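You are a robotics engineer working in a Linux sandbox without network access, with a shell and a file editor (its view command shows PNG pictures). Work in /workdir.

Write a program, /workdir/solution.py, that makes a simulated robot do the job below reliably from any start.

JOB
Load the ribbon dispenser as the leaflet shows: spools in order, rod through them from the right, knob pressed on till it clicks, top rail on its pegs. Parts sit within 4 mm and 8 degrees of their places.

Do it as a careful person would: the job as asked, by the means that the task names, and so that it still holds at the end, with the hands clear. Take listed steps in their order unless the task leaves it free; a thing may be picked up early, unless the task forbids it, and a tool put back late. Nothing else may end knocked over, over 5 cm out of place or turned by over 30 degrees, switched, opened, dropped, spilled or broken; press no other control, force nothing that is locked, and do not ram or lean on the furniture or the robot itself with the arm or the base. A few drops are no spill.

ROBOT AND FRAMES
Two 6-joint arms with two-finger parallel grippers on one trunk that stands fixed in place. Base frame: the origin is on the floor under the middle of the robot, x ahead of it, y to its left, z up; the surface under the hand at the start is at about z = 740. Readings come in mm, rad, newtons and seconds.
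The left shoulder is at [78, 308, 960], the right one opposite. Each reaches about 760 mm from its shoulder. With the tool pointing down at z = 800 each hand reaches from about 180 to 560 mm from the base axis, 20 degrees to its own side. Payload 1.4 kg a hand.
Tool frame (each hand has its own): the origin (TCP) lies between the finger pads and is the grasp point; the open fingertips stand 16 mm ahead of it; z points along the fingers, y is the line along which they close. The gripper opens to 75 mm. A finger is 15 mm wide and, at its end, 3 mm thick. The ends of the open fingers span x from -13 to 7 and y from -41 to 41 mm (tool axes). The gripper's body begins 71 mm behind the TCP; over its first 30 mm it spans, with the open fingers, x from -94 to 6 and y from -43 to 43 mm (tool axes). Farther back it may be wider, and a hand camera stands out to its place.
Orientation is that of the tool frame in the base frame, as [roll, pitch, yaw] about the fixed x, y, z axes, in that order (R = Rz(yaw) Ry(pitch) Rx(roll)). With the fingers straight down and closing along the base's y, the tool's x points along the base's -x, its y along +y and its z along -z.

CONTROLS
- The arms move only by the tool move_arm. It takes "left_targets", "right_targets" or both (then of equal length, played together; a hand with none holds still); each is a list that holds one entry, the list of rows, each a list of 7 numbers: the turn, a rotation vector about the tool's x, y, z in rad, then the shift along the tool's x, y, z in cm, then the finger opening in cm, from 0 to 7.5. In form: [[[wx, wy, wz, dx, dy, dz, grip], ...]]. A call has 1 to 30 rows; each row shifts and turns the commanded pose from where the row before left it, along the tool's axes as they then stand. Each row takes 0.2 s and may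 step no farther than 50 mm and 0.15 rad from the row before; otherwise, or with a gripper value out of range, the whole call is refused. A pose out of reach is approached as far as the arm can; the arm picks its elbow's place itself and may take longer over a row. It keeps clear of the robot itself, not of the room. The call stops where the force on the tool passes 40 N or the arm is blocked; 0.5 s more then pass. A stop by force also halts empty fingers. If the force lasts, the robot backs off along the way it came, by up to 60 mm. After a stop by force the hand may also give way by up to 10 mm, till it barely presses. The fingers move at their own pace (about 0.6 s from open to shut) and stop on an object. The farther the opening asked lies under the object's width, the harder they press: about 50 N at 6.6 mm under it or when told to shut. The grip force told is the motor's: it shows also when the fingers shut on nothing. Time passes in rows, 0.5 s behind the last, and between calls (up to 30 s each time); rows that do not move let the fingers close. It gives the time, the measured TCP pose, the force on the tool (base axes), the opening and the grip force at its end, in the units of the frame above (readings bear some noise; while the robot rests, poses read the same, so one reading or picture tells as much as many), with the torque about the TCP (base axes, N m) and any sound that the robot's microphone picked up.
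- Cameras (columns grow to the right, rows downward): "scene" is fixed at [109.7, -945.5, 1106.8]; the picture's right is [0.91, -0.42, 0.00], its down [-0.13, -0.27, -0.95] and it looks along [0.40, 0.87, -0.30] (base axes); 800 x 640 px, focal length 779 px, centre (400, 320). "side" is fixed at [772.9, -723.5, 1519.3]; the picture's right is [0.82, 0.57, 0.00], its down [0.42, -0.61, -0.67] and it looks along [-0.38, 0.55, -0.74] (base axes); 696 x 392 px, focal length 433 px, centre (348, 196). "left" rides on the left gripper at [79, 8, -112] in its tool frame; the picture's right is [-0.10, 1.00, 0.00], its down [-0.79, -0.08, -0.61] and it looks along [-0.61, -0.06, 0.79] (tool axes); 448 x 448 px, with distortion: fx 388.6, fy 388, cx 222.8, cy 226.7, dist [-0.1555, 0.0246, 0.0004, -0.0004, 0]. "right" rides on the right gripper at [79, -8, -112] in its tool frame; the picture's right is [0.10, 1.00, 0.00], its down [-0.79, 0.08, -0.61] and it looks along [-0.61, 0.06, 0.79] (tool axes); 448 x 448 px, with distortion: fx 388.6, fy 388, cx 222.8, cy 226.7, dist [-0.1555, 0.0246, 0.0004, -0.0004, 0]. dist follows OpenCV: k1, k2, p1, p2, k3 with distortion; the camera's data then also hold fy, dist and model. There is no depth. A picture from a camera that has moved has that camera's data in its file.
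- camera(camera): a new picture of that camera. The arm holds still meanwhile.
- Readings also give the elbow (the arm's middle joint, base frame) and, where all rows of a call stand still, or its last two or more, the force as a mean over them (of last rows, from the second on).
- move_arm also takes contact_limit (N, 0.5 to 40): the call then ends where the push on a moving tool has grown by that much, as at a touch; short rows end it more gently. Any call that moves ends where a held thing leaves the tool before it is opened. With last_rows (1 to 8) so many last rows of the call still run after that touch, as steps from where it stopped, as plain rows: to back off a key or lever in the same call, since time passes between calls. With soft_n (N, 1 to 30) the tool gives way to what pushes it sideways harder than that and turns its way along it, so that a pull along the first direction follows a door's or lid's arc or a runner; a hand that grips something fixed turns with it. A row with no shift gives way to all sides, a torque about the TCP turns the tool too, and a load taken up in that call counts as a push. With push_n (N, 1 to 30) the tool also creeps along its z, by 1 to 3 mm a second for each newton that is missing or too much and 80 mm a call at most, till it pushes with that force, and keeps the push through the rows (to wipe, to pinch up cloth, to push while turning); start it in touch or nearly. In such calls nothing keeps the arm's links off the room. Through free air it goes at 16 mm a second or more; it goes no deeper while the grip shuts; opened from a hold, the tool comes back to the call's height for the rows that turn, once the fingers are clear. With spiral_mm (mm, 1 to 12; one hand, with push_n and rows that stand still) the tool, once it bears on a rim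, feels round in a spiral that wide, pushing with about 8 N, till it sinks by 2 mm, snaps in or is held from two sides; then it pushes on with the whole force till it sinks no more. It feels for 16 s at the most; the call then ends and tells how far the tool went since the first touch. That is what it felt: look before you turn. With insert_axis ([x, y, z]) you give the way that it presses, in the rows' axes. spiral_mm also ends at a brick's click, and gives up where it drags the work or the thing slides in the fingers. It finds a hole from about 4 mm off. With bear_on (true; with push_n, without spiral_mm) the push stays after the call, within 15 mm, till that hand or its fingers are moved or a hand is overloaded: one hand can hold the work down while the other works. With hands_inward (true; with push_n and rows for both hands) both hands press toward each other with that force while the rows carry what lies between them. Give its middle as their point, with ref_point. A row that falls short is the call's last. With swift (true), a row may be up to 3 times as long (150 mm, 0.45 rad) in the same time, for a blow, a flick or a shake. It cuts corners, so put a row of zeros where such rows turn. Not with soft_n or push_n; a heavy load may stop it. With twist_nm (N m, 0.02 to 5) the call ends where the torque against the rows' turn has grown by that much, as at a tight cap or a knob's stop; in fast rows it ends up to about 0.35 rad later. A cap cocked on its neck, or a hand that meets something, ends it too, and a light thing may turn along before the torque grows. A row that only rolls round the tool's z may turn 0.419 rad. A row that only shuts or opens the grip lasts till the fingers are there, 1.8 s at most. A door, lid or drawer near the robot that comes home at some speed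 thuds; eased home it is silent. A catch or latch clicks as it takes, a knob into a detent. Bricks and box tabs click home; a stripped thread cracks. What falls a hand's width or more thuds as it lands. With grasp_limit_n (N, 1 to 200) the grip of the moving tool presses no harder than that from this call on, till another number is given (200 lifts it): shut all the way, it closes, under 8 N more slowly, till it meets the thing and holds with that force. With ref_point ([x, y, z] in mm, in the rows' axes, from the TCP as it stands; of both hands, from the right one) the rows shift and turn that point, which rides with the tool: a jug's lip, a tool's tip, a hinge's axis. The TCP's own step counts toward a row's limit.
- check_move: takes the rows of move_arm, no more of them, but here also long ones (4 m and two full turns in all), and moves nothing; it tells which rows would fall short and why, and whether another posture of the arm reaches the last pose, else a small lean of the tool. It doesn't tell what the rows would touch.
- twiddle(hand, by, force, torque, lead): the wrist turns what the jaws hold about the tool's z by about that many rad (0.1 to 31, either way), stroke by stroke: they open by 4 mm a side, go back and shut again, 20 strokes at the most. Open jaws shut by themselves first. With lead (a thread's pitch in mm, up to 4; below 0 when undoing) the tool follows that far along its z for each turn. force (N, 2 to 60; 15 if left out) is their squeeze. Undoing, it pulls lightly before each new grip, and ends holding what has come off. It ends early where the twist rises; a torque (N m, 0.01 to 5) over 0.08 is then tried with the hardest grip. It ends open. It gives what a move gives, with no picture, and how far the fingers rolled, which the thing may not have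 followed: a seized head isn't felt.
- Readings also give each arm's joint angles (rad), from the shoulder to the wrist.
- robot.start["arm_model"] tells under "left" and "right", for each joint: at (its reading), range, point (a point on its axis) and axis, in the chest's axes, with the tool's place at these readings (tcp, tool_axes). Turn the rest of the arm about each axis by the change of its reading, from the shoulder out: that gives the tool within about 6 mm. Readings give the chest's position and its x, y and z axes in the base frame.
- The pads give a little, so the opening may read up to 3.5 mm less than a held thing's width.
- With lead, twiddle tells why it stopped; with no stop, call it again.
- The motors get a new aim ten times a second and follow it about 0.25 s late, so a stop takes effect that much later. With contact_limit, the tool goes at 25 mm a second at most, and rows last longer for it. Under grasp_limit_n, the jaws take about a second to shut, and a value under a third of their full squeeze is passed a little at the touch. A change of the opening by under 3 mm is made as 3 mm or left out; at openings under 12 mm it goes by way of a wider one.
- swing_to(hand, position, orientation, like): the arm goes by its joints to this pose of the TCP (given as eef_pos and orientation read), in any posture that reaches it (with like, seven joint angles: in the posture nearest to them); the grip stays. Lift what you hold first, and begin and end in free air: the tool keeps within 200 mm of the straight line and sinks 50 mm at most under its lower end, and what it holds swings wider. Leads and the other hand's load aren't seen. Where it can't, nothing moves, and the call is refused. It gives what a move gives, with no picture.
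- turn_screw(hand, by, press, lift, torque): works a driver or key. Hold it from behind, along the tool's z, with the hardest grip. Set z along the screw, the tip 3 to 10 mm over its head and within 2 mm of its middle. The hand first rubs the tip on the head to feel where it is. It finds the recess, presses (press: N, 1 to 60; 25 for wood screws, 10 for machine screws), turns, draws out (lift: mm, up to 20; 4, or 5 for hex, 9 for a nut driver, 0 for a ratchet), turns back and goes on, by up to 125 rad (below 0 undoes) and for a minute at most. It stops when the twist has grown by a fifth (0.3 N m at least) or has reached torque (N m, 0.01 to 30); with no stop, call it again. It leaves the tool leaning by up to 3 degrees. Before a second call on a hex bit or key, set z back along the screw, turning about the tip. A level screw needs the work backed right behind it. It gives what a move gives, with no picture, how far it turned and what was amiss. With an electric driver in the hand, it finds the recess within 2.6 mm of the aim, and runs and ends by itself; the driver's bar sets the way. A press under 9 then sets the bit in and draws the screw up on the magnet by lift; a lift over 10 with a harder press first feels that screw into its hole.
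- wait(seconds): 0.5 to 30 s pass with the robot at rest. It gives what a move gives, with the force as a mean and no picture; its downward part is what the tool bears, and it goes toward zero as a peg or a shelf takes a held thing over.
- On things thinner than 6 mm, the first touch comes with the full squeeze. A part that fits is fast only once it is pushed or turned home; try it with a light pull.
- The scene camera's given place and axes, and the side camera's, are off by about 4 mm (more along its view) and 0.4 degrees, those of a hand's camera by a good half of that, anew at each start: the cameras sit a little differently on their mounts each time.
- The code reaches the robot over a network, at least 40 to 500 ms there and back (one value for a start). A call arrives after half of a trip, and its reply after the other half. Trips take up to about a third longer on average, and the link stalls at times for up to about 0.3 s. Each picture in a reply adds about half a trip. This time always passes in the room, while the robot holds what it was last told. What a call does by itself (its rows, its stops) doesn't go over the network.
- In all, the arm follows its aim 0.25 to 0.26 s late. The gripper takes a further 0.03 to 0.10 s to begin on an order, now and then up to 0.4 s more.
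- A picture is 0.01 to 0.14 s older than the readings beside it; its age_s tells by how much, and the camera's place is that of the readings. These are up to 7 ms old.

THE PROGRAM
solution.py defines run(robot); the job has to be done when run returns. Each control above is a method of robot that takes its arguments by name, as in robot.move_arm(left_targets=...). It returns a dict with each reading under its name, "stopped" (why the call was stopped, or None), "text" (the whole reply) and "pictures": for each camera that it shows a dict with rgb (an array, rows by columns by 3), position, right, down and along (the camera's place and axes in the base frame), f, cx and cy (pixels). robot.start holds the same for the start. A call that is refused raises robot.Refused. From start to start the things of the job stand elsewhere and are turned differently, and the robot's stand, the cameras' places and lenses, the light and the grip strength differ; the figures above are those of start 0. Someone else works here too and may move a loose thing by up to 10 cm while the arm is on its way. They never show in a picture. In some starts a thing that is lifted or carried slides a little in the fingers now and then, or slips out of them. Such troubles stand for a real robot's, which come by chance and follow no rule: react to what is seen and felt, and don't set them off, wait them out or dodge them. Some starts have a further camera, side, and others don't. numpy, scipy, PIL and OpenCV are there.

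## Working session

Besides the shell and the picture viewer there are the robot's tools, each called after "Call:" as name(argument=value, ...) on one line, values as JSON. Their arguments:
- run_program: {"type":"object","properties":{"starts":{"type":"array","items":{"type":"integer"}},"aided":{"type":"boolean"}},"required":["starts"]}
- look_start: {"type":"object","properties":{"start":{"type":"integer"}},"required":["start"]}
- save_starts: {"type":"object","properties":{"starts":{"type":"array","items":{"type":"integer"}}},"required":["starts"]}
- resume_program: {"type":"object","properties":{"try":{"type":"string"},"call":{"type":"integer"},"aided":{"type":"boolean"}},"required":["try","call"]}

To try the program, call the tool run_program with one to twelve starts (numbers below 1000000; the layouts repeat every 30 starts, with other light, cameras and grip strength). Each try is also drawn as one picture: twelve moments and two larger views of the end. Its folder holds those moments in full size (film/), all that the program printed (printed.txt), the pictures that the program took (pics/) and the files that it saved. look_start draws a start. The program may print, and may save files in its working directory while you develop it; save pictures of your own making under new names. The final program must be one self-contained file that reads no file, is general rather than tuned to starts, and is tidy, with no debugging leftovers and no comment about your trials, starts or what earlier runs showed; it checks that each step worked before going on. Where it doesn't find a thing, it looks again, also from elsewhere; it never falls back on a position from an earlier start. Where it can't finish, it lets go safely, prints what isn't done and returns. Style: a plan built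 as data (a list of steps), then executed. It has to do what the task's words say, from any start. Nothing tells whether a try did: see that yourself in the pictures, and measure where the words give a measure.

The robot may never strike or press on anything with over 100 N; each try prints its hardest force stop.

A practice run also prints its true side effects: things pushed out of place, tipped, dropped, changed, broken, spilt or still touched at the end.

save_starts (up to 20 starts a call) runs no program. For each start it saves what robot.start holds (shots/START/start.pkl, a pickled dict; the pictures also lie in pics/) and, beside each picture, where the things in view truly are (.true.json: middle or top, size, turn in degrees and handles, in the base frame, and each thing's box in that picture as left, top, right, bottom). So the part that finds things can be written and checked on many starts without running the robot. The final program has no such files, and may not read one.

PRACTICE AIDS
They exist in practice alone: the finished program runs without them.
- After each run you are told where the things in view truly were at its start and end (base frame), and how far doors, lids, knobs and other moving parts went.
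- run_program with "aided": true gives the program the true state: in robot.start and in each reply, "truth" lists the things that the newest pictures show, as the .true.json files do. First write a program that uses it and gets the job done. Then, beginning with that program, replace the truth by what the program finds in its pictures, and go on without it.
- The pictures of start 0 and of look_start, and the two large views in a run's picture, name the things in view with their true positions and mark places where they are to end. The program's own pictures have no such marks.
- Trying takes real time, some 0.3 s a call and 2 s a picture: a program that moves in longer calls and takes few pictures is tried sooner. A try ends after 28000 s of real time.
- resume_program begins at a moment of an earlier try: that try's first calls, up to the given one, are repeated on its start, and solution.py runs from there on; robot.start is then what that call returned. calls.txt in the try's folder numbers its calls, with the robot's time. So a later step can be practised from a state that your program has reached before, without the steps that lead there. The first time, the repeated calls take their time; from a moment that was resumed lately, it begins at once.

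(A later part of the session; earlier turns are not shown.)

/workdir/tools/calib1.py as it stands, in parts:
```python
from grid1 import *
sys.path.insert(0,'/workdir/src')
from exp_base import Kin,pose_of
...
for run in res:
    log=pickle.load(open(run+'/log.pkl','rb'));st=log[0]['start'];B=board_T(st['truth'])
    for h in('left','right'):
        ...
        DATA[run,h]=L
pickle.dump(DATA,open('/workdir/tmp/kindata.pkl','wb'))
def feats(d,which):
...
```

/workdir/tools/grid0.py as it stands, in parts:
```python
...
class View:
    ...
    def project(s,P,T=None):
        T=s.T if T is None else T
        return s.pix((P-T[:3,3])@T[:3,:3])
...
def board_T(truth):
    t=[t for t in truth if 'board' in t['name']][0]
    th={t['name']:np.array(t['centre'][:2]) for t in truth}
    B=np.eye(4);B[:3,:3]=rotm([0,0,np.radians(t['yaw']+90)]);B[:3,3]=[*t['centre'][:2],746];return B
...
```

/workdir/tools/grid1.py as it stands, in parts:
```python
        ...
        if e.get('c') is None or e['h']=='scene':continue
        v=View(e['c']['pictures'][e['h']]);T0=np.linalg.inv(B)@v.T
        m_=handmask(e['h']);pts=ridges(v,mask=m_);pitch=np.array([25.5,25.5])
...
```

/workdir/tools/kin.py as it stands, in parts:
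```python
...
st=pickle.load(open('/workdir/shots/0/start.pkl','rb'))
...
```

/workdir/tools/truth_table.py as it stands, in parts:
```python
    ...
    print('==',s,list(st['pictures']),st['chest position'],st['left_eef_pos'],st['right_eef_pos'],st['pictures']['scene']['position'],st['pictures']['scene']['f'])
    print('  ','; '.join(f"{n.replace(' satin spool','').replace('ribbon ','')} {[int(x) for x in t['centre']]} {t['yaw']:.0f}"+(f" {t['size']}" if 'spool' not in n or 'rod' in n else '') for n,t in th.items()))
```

```bash
cd /workdir
cat > src/a_geometry.py <<'E'
"""Loads the ribbon dispenser: six spools, the rod, the knob and the top rail.

All planning is done in the frame of the project board (origin in the middle of its top, x away from the
robot, y to the left, z up; mm and rad).  The grid printed on the board tells the true pose of a hand in
every picture, and the parts are measured by fitting models of them to the same pictures.
"""
from dataclasses import dataclass, field

import cv2
import numpy as np
from scipy.spatial.transform import Rotation

X, Y, Z = np.eye(3)
DEG = np.pi / 180


class Trouble(Exception):
    """A step did not work out; the text tells what was seen or felt."""


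# ---------------------------------------------------------------------------------------------- poses

def turn(rotvec):
    return Rotation.from_rotvec(rotvec).as_matrix()


def rotvec(R):
    return Rotation.from_matrix(R).as_rotvec()


def pose(p=(0, 0, 0), R=None):
    T = np.eye(4)
    T[:3, 3] = p
    if R is not None:
        T[:3, :3] = R
    return T


def flat_pose(x, y, z, yaw=0.0):
    return pose((x, y, z), turn(Z * yaw))


def inverse(T):
    return pose(-T[:3, :3].T @ T[:3, 3], T[:3, :3].T)


def apply(T, points):
    return np.asarray(points, float) @ T[:3, :3].T + T[:3, 3]


def nudged(T, step):
    """T shifted by step[:3] and turned about its own origin by step[3:], both in the outer axes."""
    return pose(T[:3, 3] + step[:3], turn(step[3:]) @ T[:3, :3])


def shifted(T, shift):
    return pose(T[:3, 3] + shift, T[:3, :3])


def gap(A, B):
    """The step that nudges A into B."""
    return np.r_[B[:3, 3] - A[:3, 3], rotvec(B[:3, :3] @ A[:3, :3].T)]


def yaw_of(T):
    return np.arctan2(-T[0, 1], T[1, 1])


def wrapped(angle, period=2 * np.pi):
    return (angle + period / 2) % period - period / 2


def norm(v):
    return float(np.linalg.norm(v))


def unit(v):
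    return v / np.maximum(np.linalg.norm(v, axis=-1, keepdims=True), 1e-12)


# --------------------------------------------------------------------------------------------- shapes

@dataclass
class Box:
    low: tuple
    high: tuple
    colour: str = None
    drawn: bool = True

    def edges(self, eye, spacing):
        low, high = np.array(self.low, float), np.array(self.high, float)
        for k in range(3):
            i, j = (k + 1) % 3, (k + 2) % 3
            along = spread(low[k] + 1.5, high[k] - 1.5, spacing)
            for a in (low[i], high[i]):
                for b in (low[j], high[j]):
                    points = np.zeros((len(along), 3))
                    points[:, k], points[:, i], points[:, j] = along, a, b
                    yield points, np.tile(np.eye(3)[k], (len(along), 1))

    def blocks(self, points, eye):
        way = eye - points
        way = np.where(np.abs(way) < 1e-9, 1e-9, way)
        a, b = (np.array(self.low) + 0.15 - points) / way, (np.array(self.high) - 0.15 - points) / way
        return np.minimum(np.maximum(a, b).min(1), 1) > np.maximum(np.minimum(a, b).max(1), 0)

    def surface(self, spacing):
        for k in range(3):
            i, j = (k + 1) % 3, (k + 2) % 3
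            a, b = np.meshgrid(*(spread(self.low[m], self.high[m], spacing) for m in (i, j)))
            for level, side in ((self.low[k], -1), (self.high[k], 1)):
                points = np.zeros((a.size, 3))
                points[:, i], points[:, j], points[:, k] = a.ravel(), b.ravel(), level
                yield points, np.tile(side * np.eye(3)[k], (a.size, 1))


@dataclass
class Round:
    """A cylinder, or with end_radius a cone, along one of the axes; without length, a circle on a face."""
    centre: tuple
    axis: int
    length: float
    radius: float
    colour: str = None
    end_radius: float = None
    rims: tuple = (-1, 1)
    drawn: bool = True

    def ring(self, angles):
        out = np.zeros((len(angles), 3))
        out[:, (self.axis + 1) % 3], out[:, (self.axis + 2) % 3] = np.cos(angles), np.sin(angles)
        return out

    def radius_at(self, along):
        if self.end_radius is None:
            return self.radius + 0 * along
        return self.radius + (self.end_radius - self.radius) * (along / self.length + 0.5)

    def edges(self, eye, spacing):
        axis, centre = np.eye(3)[self.axis], np.array(self.centre, float)
        for side in self.rims if self.length else (0,):
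            along = side * self.length / 2
            radius = self.radius_at(along)
            out = self.ring(spread(0, 2 * np.pi, min(spacing / radius, 0.4)))
            yield centre + along * axis + radius * out, np.cross(axis, out)
        a, b = np.roll(eye - centre, -self.axis)[1:]
        if self.length > 4 and np.hypot(a, b) > self.radius + 1:
            along = spread(1 - self.length / 2, self.length / 2 - 1, spacing)[:, None]
            half = np.arccos(self.radius / np.hypot(a, b))
            for out in self.ring(np.arctan2(b, a) + np.array([half, -half])):
                yield centre + along * axis + self.radius_at(along) * out, np.tile(axis, (len(along), 1))

    def blocks(self, points, eye):
        if not self.length:
            return np.zeros(len(points), bool)
        start, way = (np.roll(v, -self.axis, 1) for v in (points - self.centre, eye - points))
        half = self.length / 2 - 0.15
        ends = (np.array([-half, half]) - start[:, :1]) / np.where(np.abs(way[:, :1]) < 1e-9, 1e-9, way[:, :1])
        first, last = np.maximum(ends.min(1), 0), np.minimum(ends.max(1), 1)
        nearest = -(start[:, 1:] * way[:, 1:]).sum(1) / np.maximum((way[:, 1:] ** 2).sum(1), 1e-9)
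        at = start + np.clip(nearest, first, last)[:, None] * way
        return (first < last) & (np.hypot(at[:, 1], at[:, 2]) < self.radius_at(at[:, 0]) - 0.15)

    def surface(self, spacing):
        axis, out = np.eye(3)[self.axis], self.ring(spread(0, 2 * np.pi, min(spacing / self.radius, 0.9)))
        for along in spread(-self.length / 2, self.length / 2, spacing):
            normals = out if self.length else np.tile(axis * np.sign(self.centre[self.axis]), (len(out), 1))
            yield self.centre + along * axis + self.radius_at(along) * out, normals


def spread(low, high, spacing):
    """The middles of equal stretches, about spacing long, between low and high."""
    count = max(1, round((high - low) / spacing))
    return low + (np.arange(count) + 0.5) * (high - low) / count


def hidden(points, eye, things):
    """Which points the things, as (shapes, pose) pairs, hide from the eye."""
    out = np.zeros(len(points), bool)
    for shapes, T in things:
        local, local_eye = apply(inverse(T), points), apply(inverse(T), eye)
        for shape in shapes:
            out |= shape.blocks(local, local_eye)
    return out
E
cat > tools/shapefit.py <<'E'
# offline: fit shape parameters over many pictures with grid-true camera poses
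from grid1 import *
sys.path.insert(0,'/workdir/src')
from a_geometry import *
from scipy.optimize import least_squares
def views():
    D=pickle.load(open('/workdir/tmp/kindata.pkl','rb'));out={}
    for (run,h),L in D.items():
        log=pickle.load(open(run+'/log.pkl','rb'));st=log[0]['start'];B=board_T(st['truth'])
        for d in L:
            v=View(log[d['i']]['c']['pictures'][h]);v.T=np.linalg.inv(B)@d['T'];v.h=h;v.w=log[d['i']]['grip']
            if v.w!=7.5: continue
            if run.endswith('t0') and h=='left' and (v.T[1,3]-(np.linalg.inv(B)@d['M']@d['X'])[1,3])<-6: v.T[1,3]+=25.4
            m=np.ones((448,448),'u1');m[340:]=0
            a,b=(176,158) if h=='left' else (160,176)
            cv2.fillPoly(m,[np.array([[105,a],[136,a],[136,448],[0,448],[0,285]]),np.array([[308,b],[338,b],[448,270],[448,448],[308,448]])],0);v.mask=m>0
            out.setdefault(run,dict(v=[],B=B,truth={t['name']:t for t in st['truth']}))['v'].append(v)
    return out
def samples(shapes,eye,sp=4):
    P,Tn=zip(*[e for s in shapes if s.drawn for e in s.edges(eye,sp)]);return np.vstack(P),np.vstack(Tn)
def measure(v,uv,n,R,sig):
    o=np.arange(-R-1,R+1.01,.5);t=n[:,::-1]*[1,-1]
    img=v.rgb.astype('f4');I=0
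    for k in(-1,0,1):
        g=(uv[:,None]+o[None,:,None]*n[:,None]+k*t[:,None]).astype('f4');I=I+cv2.remap(img,g[...,0],g[...,1],cv2.INTER_LINEAR)/3
    G=np.linalg.norm(I[:,2:]-I[:,:-2],axis=2);o=o[1:-1]
    pk=(G[:,1:-1]>=G[:,2:])&(G[:,1:-1]>G[:,:-2])&(G[:,1:-1]>9)
    sc=pk*np.minimum(G[:,1:-1],40)*np.exp(-o[1:-1]**2/2/sig**2);j=sc.argmax(1)+1;i=np.arange(len(j))
    a,b,c=G[i,j-1],G[i,j],G[i,j+1]
    return o[j]+.25*(c-a)/np.maximum(2*b-a-c,1e-3),sc.max(1)>0
def draw(v,things,sc=2,sp=2.5):
    im=cv2.resize(v.rgb[:,:,::-1],None,fx=sc,fy=sc,interpolation=cv2.INTER_CUBIC)
    for sh,T in things:
        P,_=samples(sh,apply(inverse(T),v.T[:3,3]),sp);P=apply(T,P);P=P[~hidden(P,v.T[:3,3],things)]
        for u in v.project(P): cv2.circle(im,(int((u[0]+.5)*sc),int((u[1]+.5)*sc)),1,(0,255,0),-1)
    return im
def shapefit(make,p0,inst,free,sched=((7,4),(5,3),(4,2),(3,1.5),(2,1),(2,1)),dof=(0,1,5),sp=4):
    """inst: list of [views,pose]"""
    p=dict(p0)
    for R,sig in sched:
        rows=[];rhs=[];nv=len(free)+len(dof)*len(inst)
        for ii,(vs,T) in enumerate(inst):
            for v in vs:
                eye=apply(inverse(T),v.T[:3,3]);sh=make(p);L,Tn=samples(sh,eye,sp);P=apply(T,L);uv=v.project(P);C=apply(inverse(v.T),P)
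                ok=(C[:,2]>40)&(C[:,2]<360)&(uv>8).all(1)&(uv<440).all(1)&(np.abs(C[:,:2]).max(1)<C[:,2]*.8)
                ok[ok]&=v.mask[uv[ok,1].astype(int),uv[ok,0].astype(int)];ok&=~hidden(P,v.T[:3,3],[(sh,T)])
                if ok.sum()<15:continue
                t=unit(v.project(apply(T,L+Tn*.1))-uv);n=t[:,::-1]*[1,-1]
                d,f=measure(v,uv[ok],n[ok],R,sig);J=np.zeros((ok.sum(),nv))
                for k,name in enumerate(free):
                    for eps in(1e-3,-1e-3):
                        L2=samples(make({**p,name:p[name]+eps}),eye,sp)[0]
                        if len(L2)==len(L): J[:,k]=((v.project(apply(T,L2))-uv)*n).sum(1)[ok]/eps;break
                for k,a in enumerate(dof):
                    J[:,len(free)+ii*len(dof)+k]=((v.project(apply(nudged(T,np.eye(6)[a]*1e-4),L))-uv)*n).sum(1)[ok]/1e-4
                rows.append(J[f]);rhs.append(d[f])
        J=np.vstack(rows);d=np.concatenate(rhs);x=np.zeros(nv)
        for _ in range(8):
            W=1/(1+((d-J@x)/(sig*.6))**2)**2;x=np.linalg.solve(J.T@(J*W[:,None])+np.eye(nv),J.T@(W*d))
        for k,name in enumerate(free):p[name]+=x[k]
        for ii,I in enumerate(inst):
            s=np.zeros(6);s[list(dof)]=x[len(free)+ii*len(dof):][:len(dof)];I[1]=nudged(I[1],s)
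    print('n',len(d),'med',np.median(abs(d)).round(2),{k:round(float(x),2) for k,x in p.items()});return p
def true_pose(r,name,z=None,yaw=None):
    t=r['truth'][name];T=inverse(r['B'])@flat_pose(*t['centre'],np.radians(t['yaw']+90))
    if z is not None:T[2,3]=z
    if yaw is not None:T[:3,:3]=turn(Z*yaw)
    return T
E
cat > tools/fit_disp.py <<'E'
from shapefit import *
V=views()
def make(p):
    S=[Box((-p['bw'],-p['bl'],0),(p['bw'],p['bl'],p['bh']))]
    for s in(-1,1):
        y=sorted((s*p['pi'],s*p['po']));S.append(Box((-p['pw'],y[0],p['bh']),(p['pw'],y[1],p['ph'])))
        S.append(Round((0,s*p['py'],p['ph']+4),2,8,p['pr'],rims=()))
        S+=[Round((0,s*p['po'],p['bz']),1,0,p['br']),Round((0,s*p['pi'],p['bz']),1,0,p['bi'])]
        S.append(Round((s*p['cx'],0,p['cz']),1,2*p['pi'],p['cr'],rims=()))
    for k in range(-2,3): S.append(Box((-p['dw'],k*p['dp']-p['dt'],p['bh']),(p['dw'],k*p['dp']+p['dt'],p['dh'])))
    return S
p=dict(bw=40,bl=95,bh=10,pi=80,po=92,pw=30,ph=75,py=86,pr=3,bz=44,br=9,bi=8.9,cx=14,cz=19,cr=3.5,dw=26,dp=26.5,dt=1.2,dh=30)
inst=[[r['v'],true_pose(r,'ribbon dispenser',0)] for r in V.values()]
p=shapefit(make,p,inst,list(p),sched=((9,5),(7,4),(7,4),(5,3),(4,2),(3,1.5),(2,1),(2,1)))
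for (vs,T),r in zip(inst,V.values()): print(gap(true_pose(r,'ribbon dispenser',0),T)*[1,1,1,57,57,57])
ims=[]
for vs,T in inst:
    c=[np.abs(v.project(apply(T,[[0,0,30]]))[0]-[224,130]).max() for v in vs];ims.append(draw(vs[int(np.argmin(c))],[(make(p),T)])[:620,120:780])
cv2.imwrite('/workdir/tmp/a.png',np.hstack(ims))
E
cd tools; time python3 fit_disp.py
```

```text
n 35496 med 0.3 {'bw': 39.88, 'bl': 95.14, 'bh': 13.45, 'pi': 79.53, 'po': 91.39, 'pw': 31.85, 'ph': 73.71, 'py': 85.48, 'pr': 2.91, 'bz': 40.52, 'br': 9.45, 'bi': 9.46, 'cx': 14.46, 'cz': 17.92, 'cr': 0.84, 'dw': 29.69, 'dp': 26.96, 'dt': 1.3, 'dh': 29.53}
[0.02 0.08 0.   0.   0.   0.49]
[-0.01  0.98  0.    0.    0.    0.57]
[-0.12 -0.09  0.    0.    0.    0.01]
real	0m30.290s
user	0m31.009s
sys	0m0.315s
```

View /workdir/tmp/a.png

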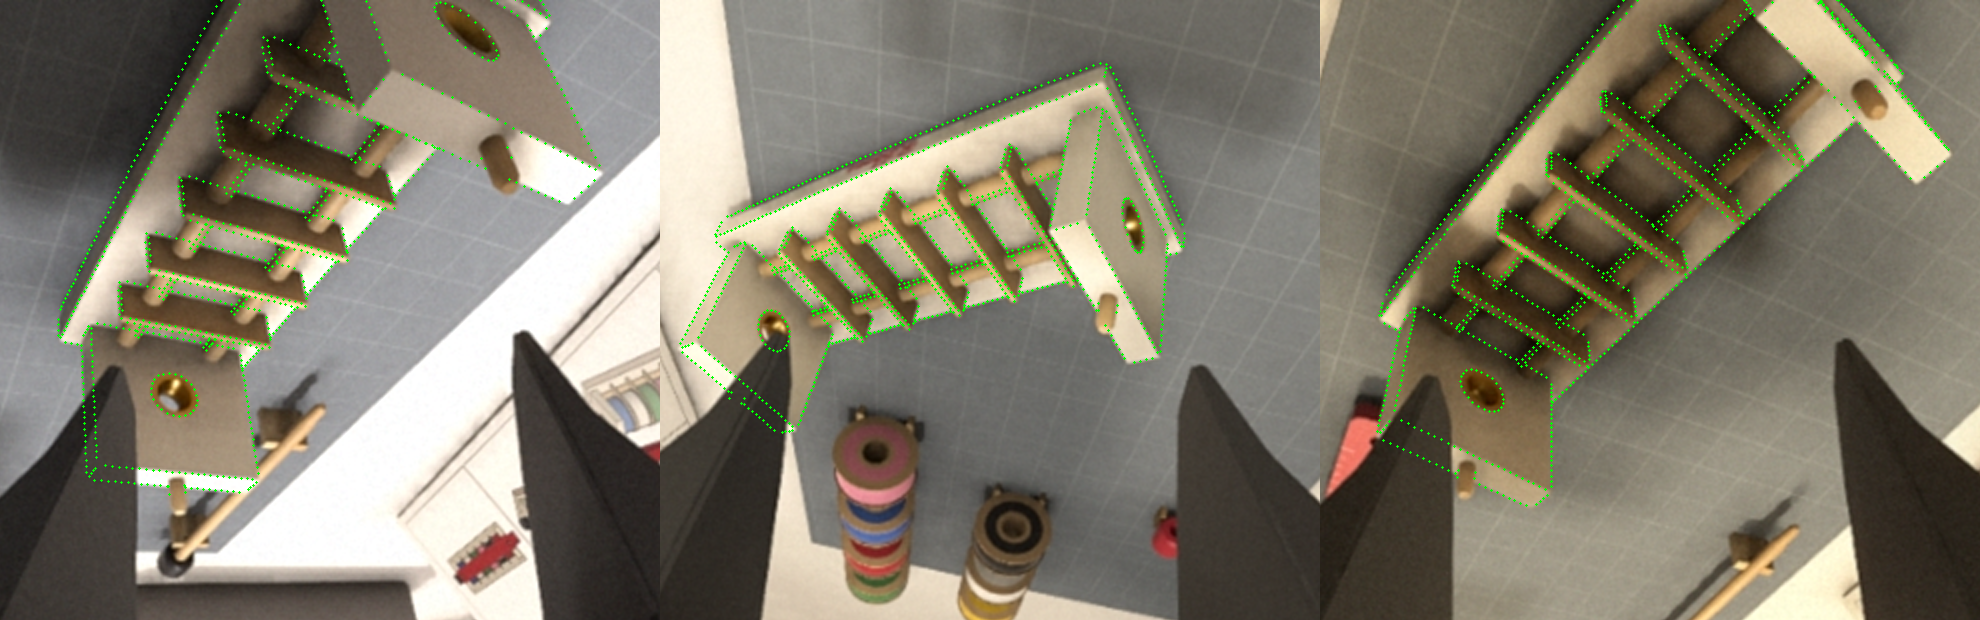

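```bash
cd /workdir/tools; sed -i 's/^p=dict(.*/p=dict(bw=40,bl=95,bh=12.5,pi=79.5,po=91.5,pw=32,ph=74,py=85.5,pr=3,bz=40.5,br=9.5,bi=9.4,cx=16.5,cz=17.5,cr=4,dw=30,dp=27,dt=1.4,dh=29.5)/; s/sched=.*/sched=((5,3),(4,2),(3,1.5),(2,1),(2,1)))/' fit_disp.py; python3 fit_disp.py; cp ../tmp/a.png ../tmp/b.png; cat > fit_parts.py <<'E'
from shapefit import *
V=views();ims=[]
def show(make,p,inst,n=2,half=75):
    c=sorted([(np.linalg.norm(v.T[:3,3]-T[:3,3]),i,j) for i,(vs,T) in enumerate(inst) for j,v in enumerate(vs) if apply(inverse(v.T),T[:3,3])[2]>50 and (np.abs(v.project(T[None,:3,3])[0]-[224,150])<[110,95]).all()])
    for _,i,j in c[:n]:
        v,T=inst[i][0][j],inst[i][1];u=v.project(T[None,:3,3])[0];sc=int(round(450/2/half))
        ims.append(cv2.getRectSubPix(draw(v,[(make(p),T)],sc),(450,450),tuple(u*sc)))
def report(inst):
    print('  ',[tuple(T[:3,3].round(1).tolist()) for _,T in inst][:7])
def spool(p):
    S=[Round((0,0,0),1,2*p['wi'],p['rr'],rims=())]
    for s in(-1,1): S+=[Round((0,s*(p['wo']+p['wi'])/2,0),1,p['wo']-p['wi'],p['R']),Round((0,s*p['wo'],0),1,0,p['rh'])]
    return S
inst=[[r['v'],true_pose(r,c+' satin spool',28,0)] for r in V.values() for c in('black','pink','green')]
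p=shapefit(spool,dict(wi=9.5,wo=11,R=25,rr=23.5,rh=8),inst,['wi','wo','R','rr','rh'],dof=(0,1,2,5),sched=((5,3),(4,2),(3,1.5),(2,1),(2,1)));report(inst);show(spool,p,inst,half=56)
def knob(p): return [Round((0,0,0),1,2*p['l'],p['r']),Round((0,-p['lo'],0),1,0,p['rh']),Round((0,p['lo'],0),1,0,p['rf'])]
inst=[[r['v'],true_pose(r,'red end knob',17,0)] for r in V.values()]
p=shapefit(knob,dict(l=8,r=11,lo=10,rh=5,rf=8.5),inst,['l','r','rh','rf'],dof=(0,1,2),sched=((5,3),(4,2),(3,1.5),(2,1),(2,1)),sp=2);report(inst);show(knob,p,inst,half=37)
def rod(p): return [Round((0,(p['h0']+p['h1'])/2,0),1,p['h1']-p['h0'],p['R']),Round((0,(p['h1']+p['t0'])/2,0),1,p['t0']-p['h1'],p['r'],rims=()),Round((0,(p['t0']+p['t1'])/2,0),1,p['t1']-p['t0'],p['r'],end_radius=p['rt'],rims=(1,)),Round((0,p['he'],0),1,0,p['rf'])]
inst=[[r['v'],true_pose(r,'spool rod',20,0)] for r in V.values()]
p=shapefit(rod,dict(h0=-108,h1=-93,R=11,r=4,t0=97,t1=110,rt=2.3,he=-110,rf=9),inst,['h0','h1','R','r','t0','t1','rt','rf'],dof=(0,1,2,5),sched=((5,3),(4,2),(3,1.5),(2,1),(2,1)),sp=2);report(inst)
show(lambda p:[Round((0,s.centre[1]-100,0),1,s.length,s.radius,end_radius=s.end_radius,rims=s.rims) for s in rod(p)],p,[[vs,T@pose((0,100,0))] for vs,T in inst],1,37)
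show(lambda p:[Round((0,s.centre[1]+100,0),1,s.length,s.radius,end_radius=s.end_radius,rims=s.rims) for s in rod(p)],p,[[vs,T@pose((0,-100,0))] for vs,T in inst],1,37)
def rail(p): return [Box((-p['w'],-p['l'],-p['t']),(p['w'],p['l'],p['t']))]+[Round((0,s*p['hy'],p['t']),2,0,p['hr']) for s in(-1,1)]
inst=[[r['v'],true_pose(r,'red top rail',11.5,0)] for r in V.values()]
p=shapefit(rail,dict(w=14,l=98,t=4.5,hy=85.5,hr=3.7),inst,['w','l','t','hy','hr'],dof=(0,1,2,5),sched=((5,3),(4,2),(3,1.5),(2,1),(2,1)),sp=2);report(inst);show(rail,p,inst,2,112)
while len(ims)<8:ims.append(ims[0]*0)
cv2.imwrite('/workdir/tmp/a.png',np.vstack([np.hstack(ims[:4]),np.hstack(ims[4:8])]))
E
python3 fit_parts.py
```

```text
n 35434 med 0.27 {'bw': 39.88, 'bl': 95.13, 'bh': 13.43, 'pi': 79.53, 'po': 91.39, 'pw': 31.85, 'ph': 73.71, 'py': 85.48, 'pr': 2.92, 'bz': 40.53, 'br': 9.45, 'bi': 9.46, 'cx': 17.98, 'cz': 17.99, 'cr': 4.04, 'dw': 29.69, 'dp': 26.96, 'dt': 1.3, 'dh': 29.53}
[0.01 0.07 0.   0.   0.   0.49]
[-0.    0.98  0.    0.    0.    0.57]
[-0.12 -0.09  0.    0.    0.    0.01]
n 9789 med 0.22 {'wi': 9.67, 'wo': 11.14, 'R': 24.88, 'rr': 23.56, 'rh': 7.78}
   [(5.0, 222.9, 27.6), (95.0, 166.9, 27.7), (95.1, 335.2, 27.9), (4.9, 223.0, 27.8), (94.9, 167.0, 27.9), (95.1, 335.2, 27.6), (5.0, 223.0, 27.8)]
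n 2485 med 0.25 {'l': 8.04, 'r': 10.9, 'lo': 10.0, 'rh': 4.66, 'rf': 8.91}
   [(-94.9, 200.0, 16.9), (-94.9, 200.0, 17.0), (-94.9, 200.0, 17.2)]
n 3638 med 0.17 {'h0': -107.86, 'h1': -90.05, 'R': 10.46, 'r': 3.94, 't0': 99.27, 't1': 110.04, 'rt': 1.81, 'he': -110.0, 'rf': 7.05}
   [(110.1, -240.1, 19.9), (110.1, -240.2, 19.9), (110.0, -240.1, 20.0)]
n 5704 med 0.25 {'w': 14.11, 'l': 98.56, 't': 4.37, 'hy': 86.1, 'hr': 3.46}
   [(-100.0, -240.4, 11.4), (-101.2, -239.1, 8.6), (-100.0, -240.4, 11.5)]
```

View /workdir/tmp/a.png

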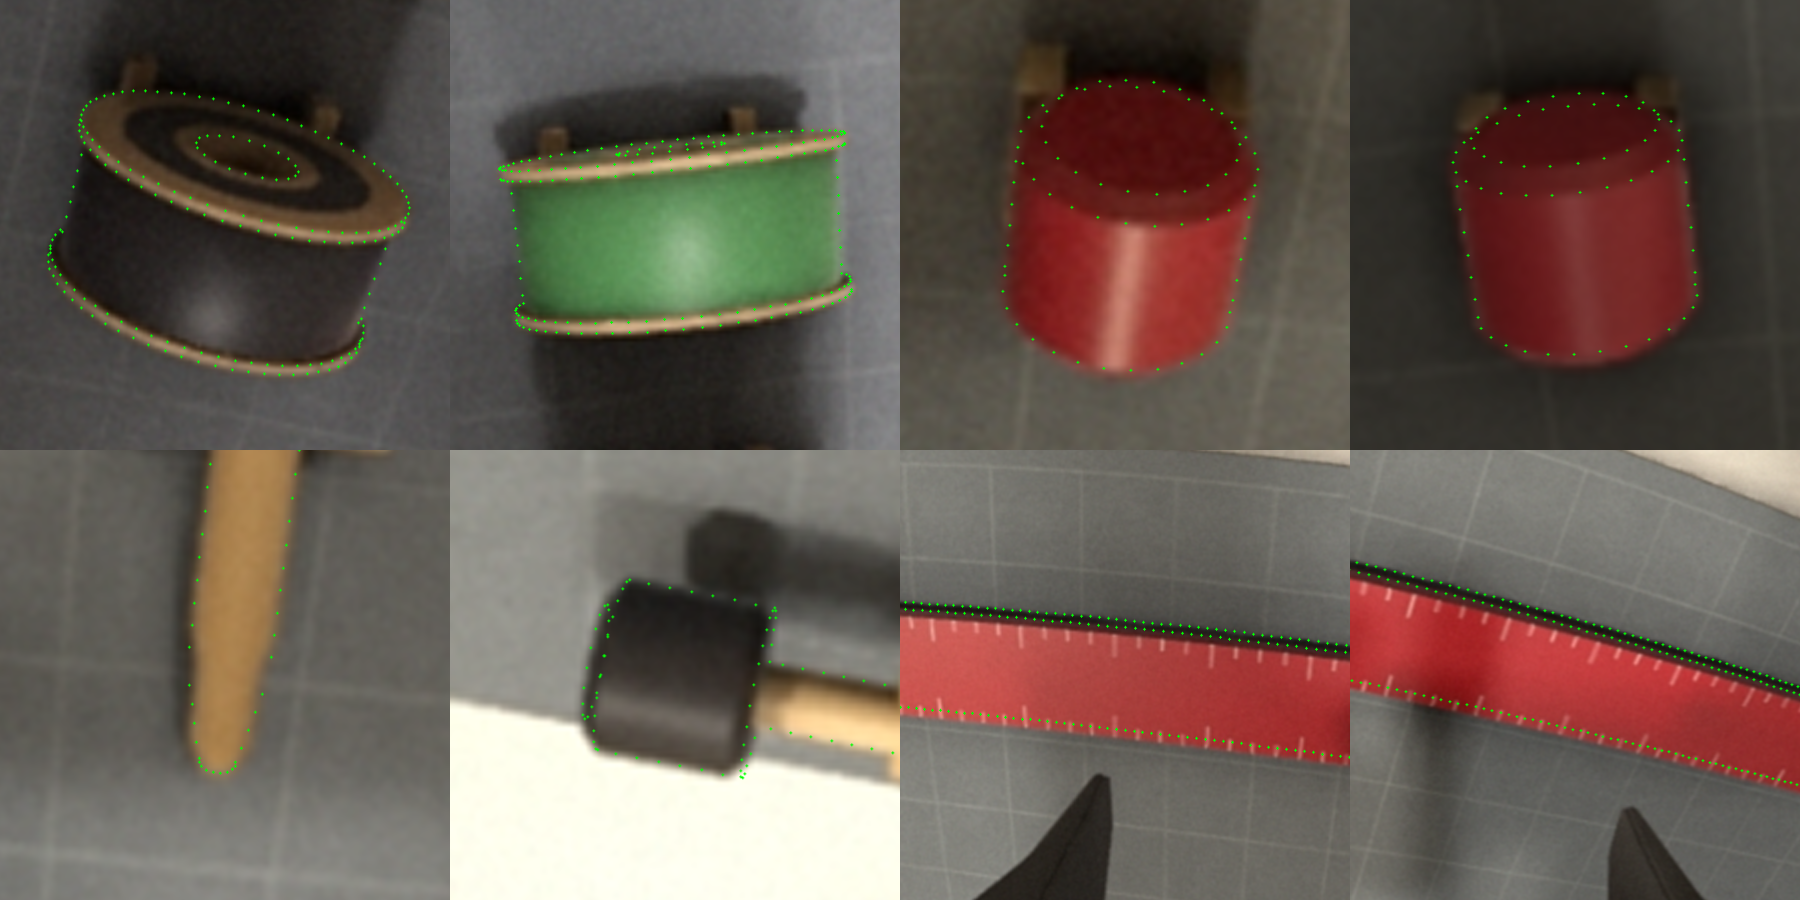

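```bash
cd /workdir
cd tools; cat > colours.py <<'E'
from shapefit import *
import collections
V=views();out=collections.defaultdict(list)
def surf(shapes,sp=4):
    return [(np.vstack([p for p,n in s.surface(sp)]),np.vstack([n for p,n in s.surface(sp)]),s.colour) for s in shapes if s.colour]
disp=[Box((-40,-95,0),(40,95,14),'cream'),Box((-32,79.5,14),(32,91.5,74),'cream'),Box((-32,-91.5,14),(32,-79.5,74),'cream')]+[Box((-30,k*27-1.5,14),(30,k*27+1.5,30),'wood') for k in range(-2,3)]+[Round((s*18,0,18),1,159,4,'dowel') for s in(-1,1)]
def spool(c): return [Round((0,0,0),1,19,23.5,c),Round((0,10.3,0),1,1.4,25),Round((0,-10.3,0),1,1.4,25),Round((0,11.01,0),1,0,22.5,'kraft'),Round((0,-11.01,0),1,0,22.5,'kraft')]
def things(r):
    T=[(disp,true_pose(r,'ribbon dispenser',0))]+[(spool(c),true_pose(r,c+' satin spool',28,0)) for c in('red','black','pink','green','white','blue','yellow')]
    return T+[([Round((0,0,0),1,16,11,'knob')],true_pose(r,'red end knob',17,0)),([Round((0,-100,0),1,18,10.7,'head'),Round((0,5,0),1,190,4,'shaft')],true_pose(r,'spool rod',20,0)),([Box((-12,-90,-4.5),(12,90,4.5),'rail')],true_pose(r,'red top rail',11.5,0))]
def stats(v,r,tag):
    th=things(r);H,W=v.rgb.shape[:2];sm=cv2.GaussianBlur(v.rgb.astype('f4'),(0,0),.8)
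    def get(P):
        uv=np.round(v.project(P)).astype(int);C=apply(inverse(v.T),P);ok=(C[:,2]>40)&(uv>2).all(1)&(uv<[W-2,H-2]).all(1)&(np.abs(C[:,:2]).max(1)<C[:,2]*.8)&~hidden(P,v.T[:3,3],th)
        uv=uv[ok];uv=uv[v.mask[uv[:,1],uv[:,0]]];return sm[uv[:,1],uv[:,0]]+10
    g=np.array([[x,y,0] for x in range(-150,151,8) for y in range(-370,371,8)],float);b=get(g)
    if len(b)<100:return
    L=np.log(b);ref=np.median(L-L.mean(1,keepdims=True),0)+np.percentile(L.mean(1),70)
    def add(k,c):
        d=np.log(c)-ref;out[k,tag].append(np.c_[d[:,0]-d[:,1],d[:,2]-d[:,1],d.mean(1)])
    add('board',b);out['ref',tag].append(np.exp(ref)[None]/100)
    for sh,T in th:
        for P,N,c in surf(sh):
            P=apply(T,P);N=N@T[:3,:3].T;f=(unit(v.T[:3,3]-P)*N).sum(1)>.5
            if f.any():add(c,get(P[f]))
for r in V.values():
    for v in r['v'][::2]:stats(v,r,'hand')
for s in range(0,30,2):
    st=pickle.load(open(f'../shots/{s}/start.pkl','rb'));tr=json.load(open(f'../shots/{s}/pics/000_scene.true.json'))['things']
    r=dict(B=board_T(tr),truth={t['name']:t for t in tr});v=View(st['pictures']['scene']);v.T=inverse(r['B'])@v.T;v.mask=np.ones((640,800),bool)
    try: stats(v,r,'scene')
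    except KeyError: pass
for k in sorted(out):
    if k[1]=='scene' and k[0] not in('ref','board','cream','rail'):continue
    a=np.vstack(out[k]);print(k,len(a),*['%5.2f[%5.2f,%5.2f]'%tuple(np.percentile(a[:,j],[50,7,93])) for j in range(3)])
E
python3 colours.py
```

```text
('black', 'hand') 1084  0.09[ 0.05, 0.16] -0.05[-0.17,-0.02] -0.77[-1.23,-0.20]
('blue', 'hand') 863 -0.23[-0.31,-0.01]  0.42[ 0.21, 0.49] -0.29[-0.75, 0.11]
('board', 'hand') 76583  0.00[-0.01, 0.03] -0.00[-0.04, 0.01] -0.07[-0.48, 0.08]
('board', 'scene') 38607  0.00[-0.01, 0.10] -0.00[-0.07, 0.01] -0.07[-0.73, 0.05]
('cream', 'hand') 31165  0.09[ 0.03, 0.15] -0.13[-0.20,-0.07] -0.03[-0.61, 0.49]
('cream', 'scene') 9199  0.09[ 0.01, 0.21] -0.12[-0.31,-0.02]  0.04[-0.54, 0.35]
('dowel', 'hand') 2701  0.20[ 0.16, 0.25] -0.32[-0.38,-0.22] -0.12[-0.69, 0.26]
('green', 'hand') 294 -0.34[-0.41,-0.06] -0.47[-0.50,-0.34] -0.57[-0.93,-0.17]
('head', 'hand') 29  0.10[ 0.06, 0.12] -0.06[-0.11,-0.03] -0.82[-1.27,-0.28]
('knob', 'hand') 371  1.01[ 0.43, 1.19]  0.05[-0.02, 0.11] -0.45[-0.90,-0.05]
('kraft', 'hand') 2317  0.22[ 0.16, 0.30] -0.29[-0.40,-0.19] -0.43[-0.84,-0.00]
('pink', 'hand') 1085  0.45[ 0.25, 0.53]  0.09[ 0.01, 0.12]  0.22[-0.25, 0.49]
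('rail', 'hand') 3140  1.18[ 0.85, 1.50]  0.06[ 0.01, 0.13] -0.49[-0.90,-0.19]
('rail', 'scene') 3700  1.32[ 0.35, 1.47]  0.08[ 0.01, 0.12] -0.50[-1.05,-0.14]
('red', 'hand') 551  1.07[ 0.66, 1.23]  0.06[-0.11, 0.14] -0.54[-1.07,-0.05]
('ref', 'hand') 80  1.47[ 1.22, 1.66]  1.43[ 1.23, 1.66]  1.34[ 1.16, 1.63]
('ref', 'scene') 15  1.40[ 1.28, 1.59]  1.38[ 1.26, 1.55]  1.35[ 1.21, 1.48]
('shaft', 'hand') 1207  0.18[ 0.07, 0.23] -0.30[-0.39,-0.20]  0.09[-0.39, 0.31]
('white', 'hand') 595  0.06[-0.01, 0.09] -0.07[-0.11,-0.02]  0.51[ 0.15, 0.66]
('wood', 'hand') 6687  0.23[ 0.14, 0.28] -0.36[-0.43,-0.21] -0.36[-0.89, 0.26]
('yellow', 'hand') 154  0.24[ 0.22, 0.27] -1.20[-1.36,-0.81] -0.18[-0.39, 0.01]
```

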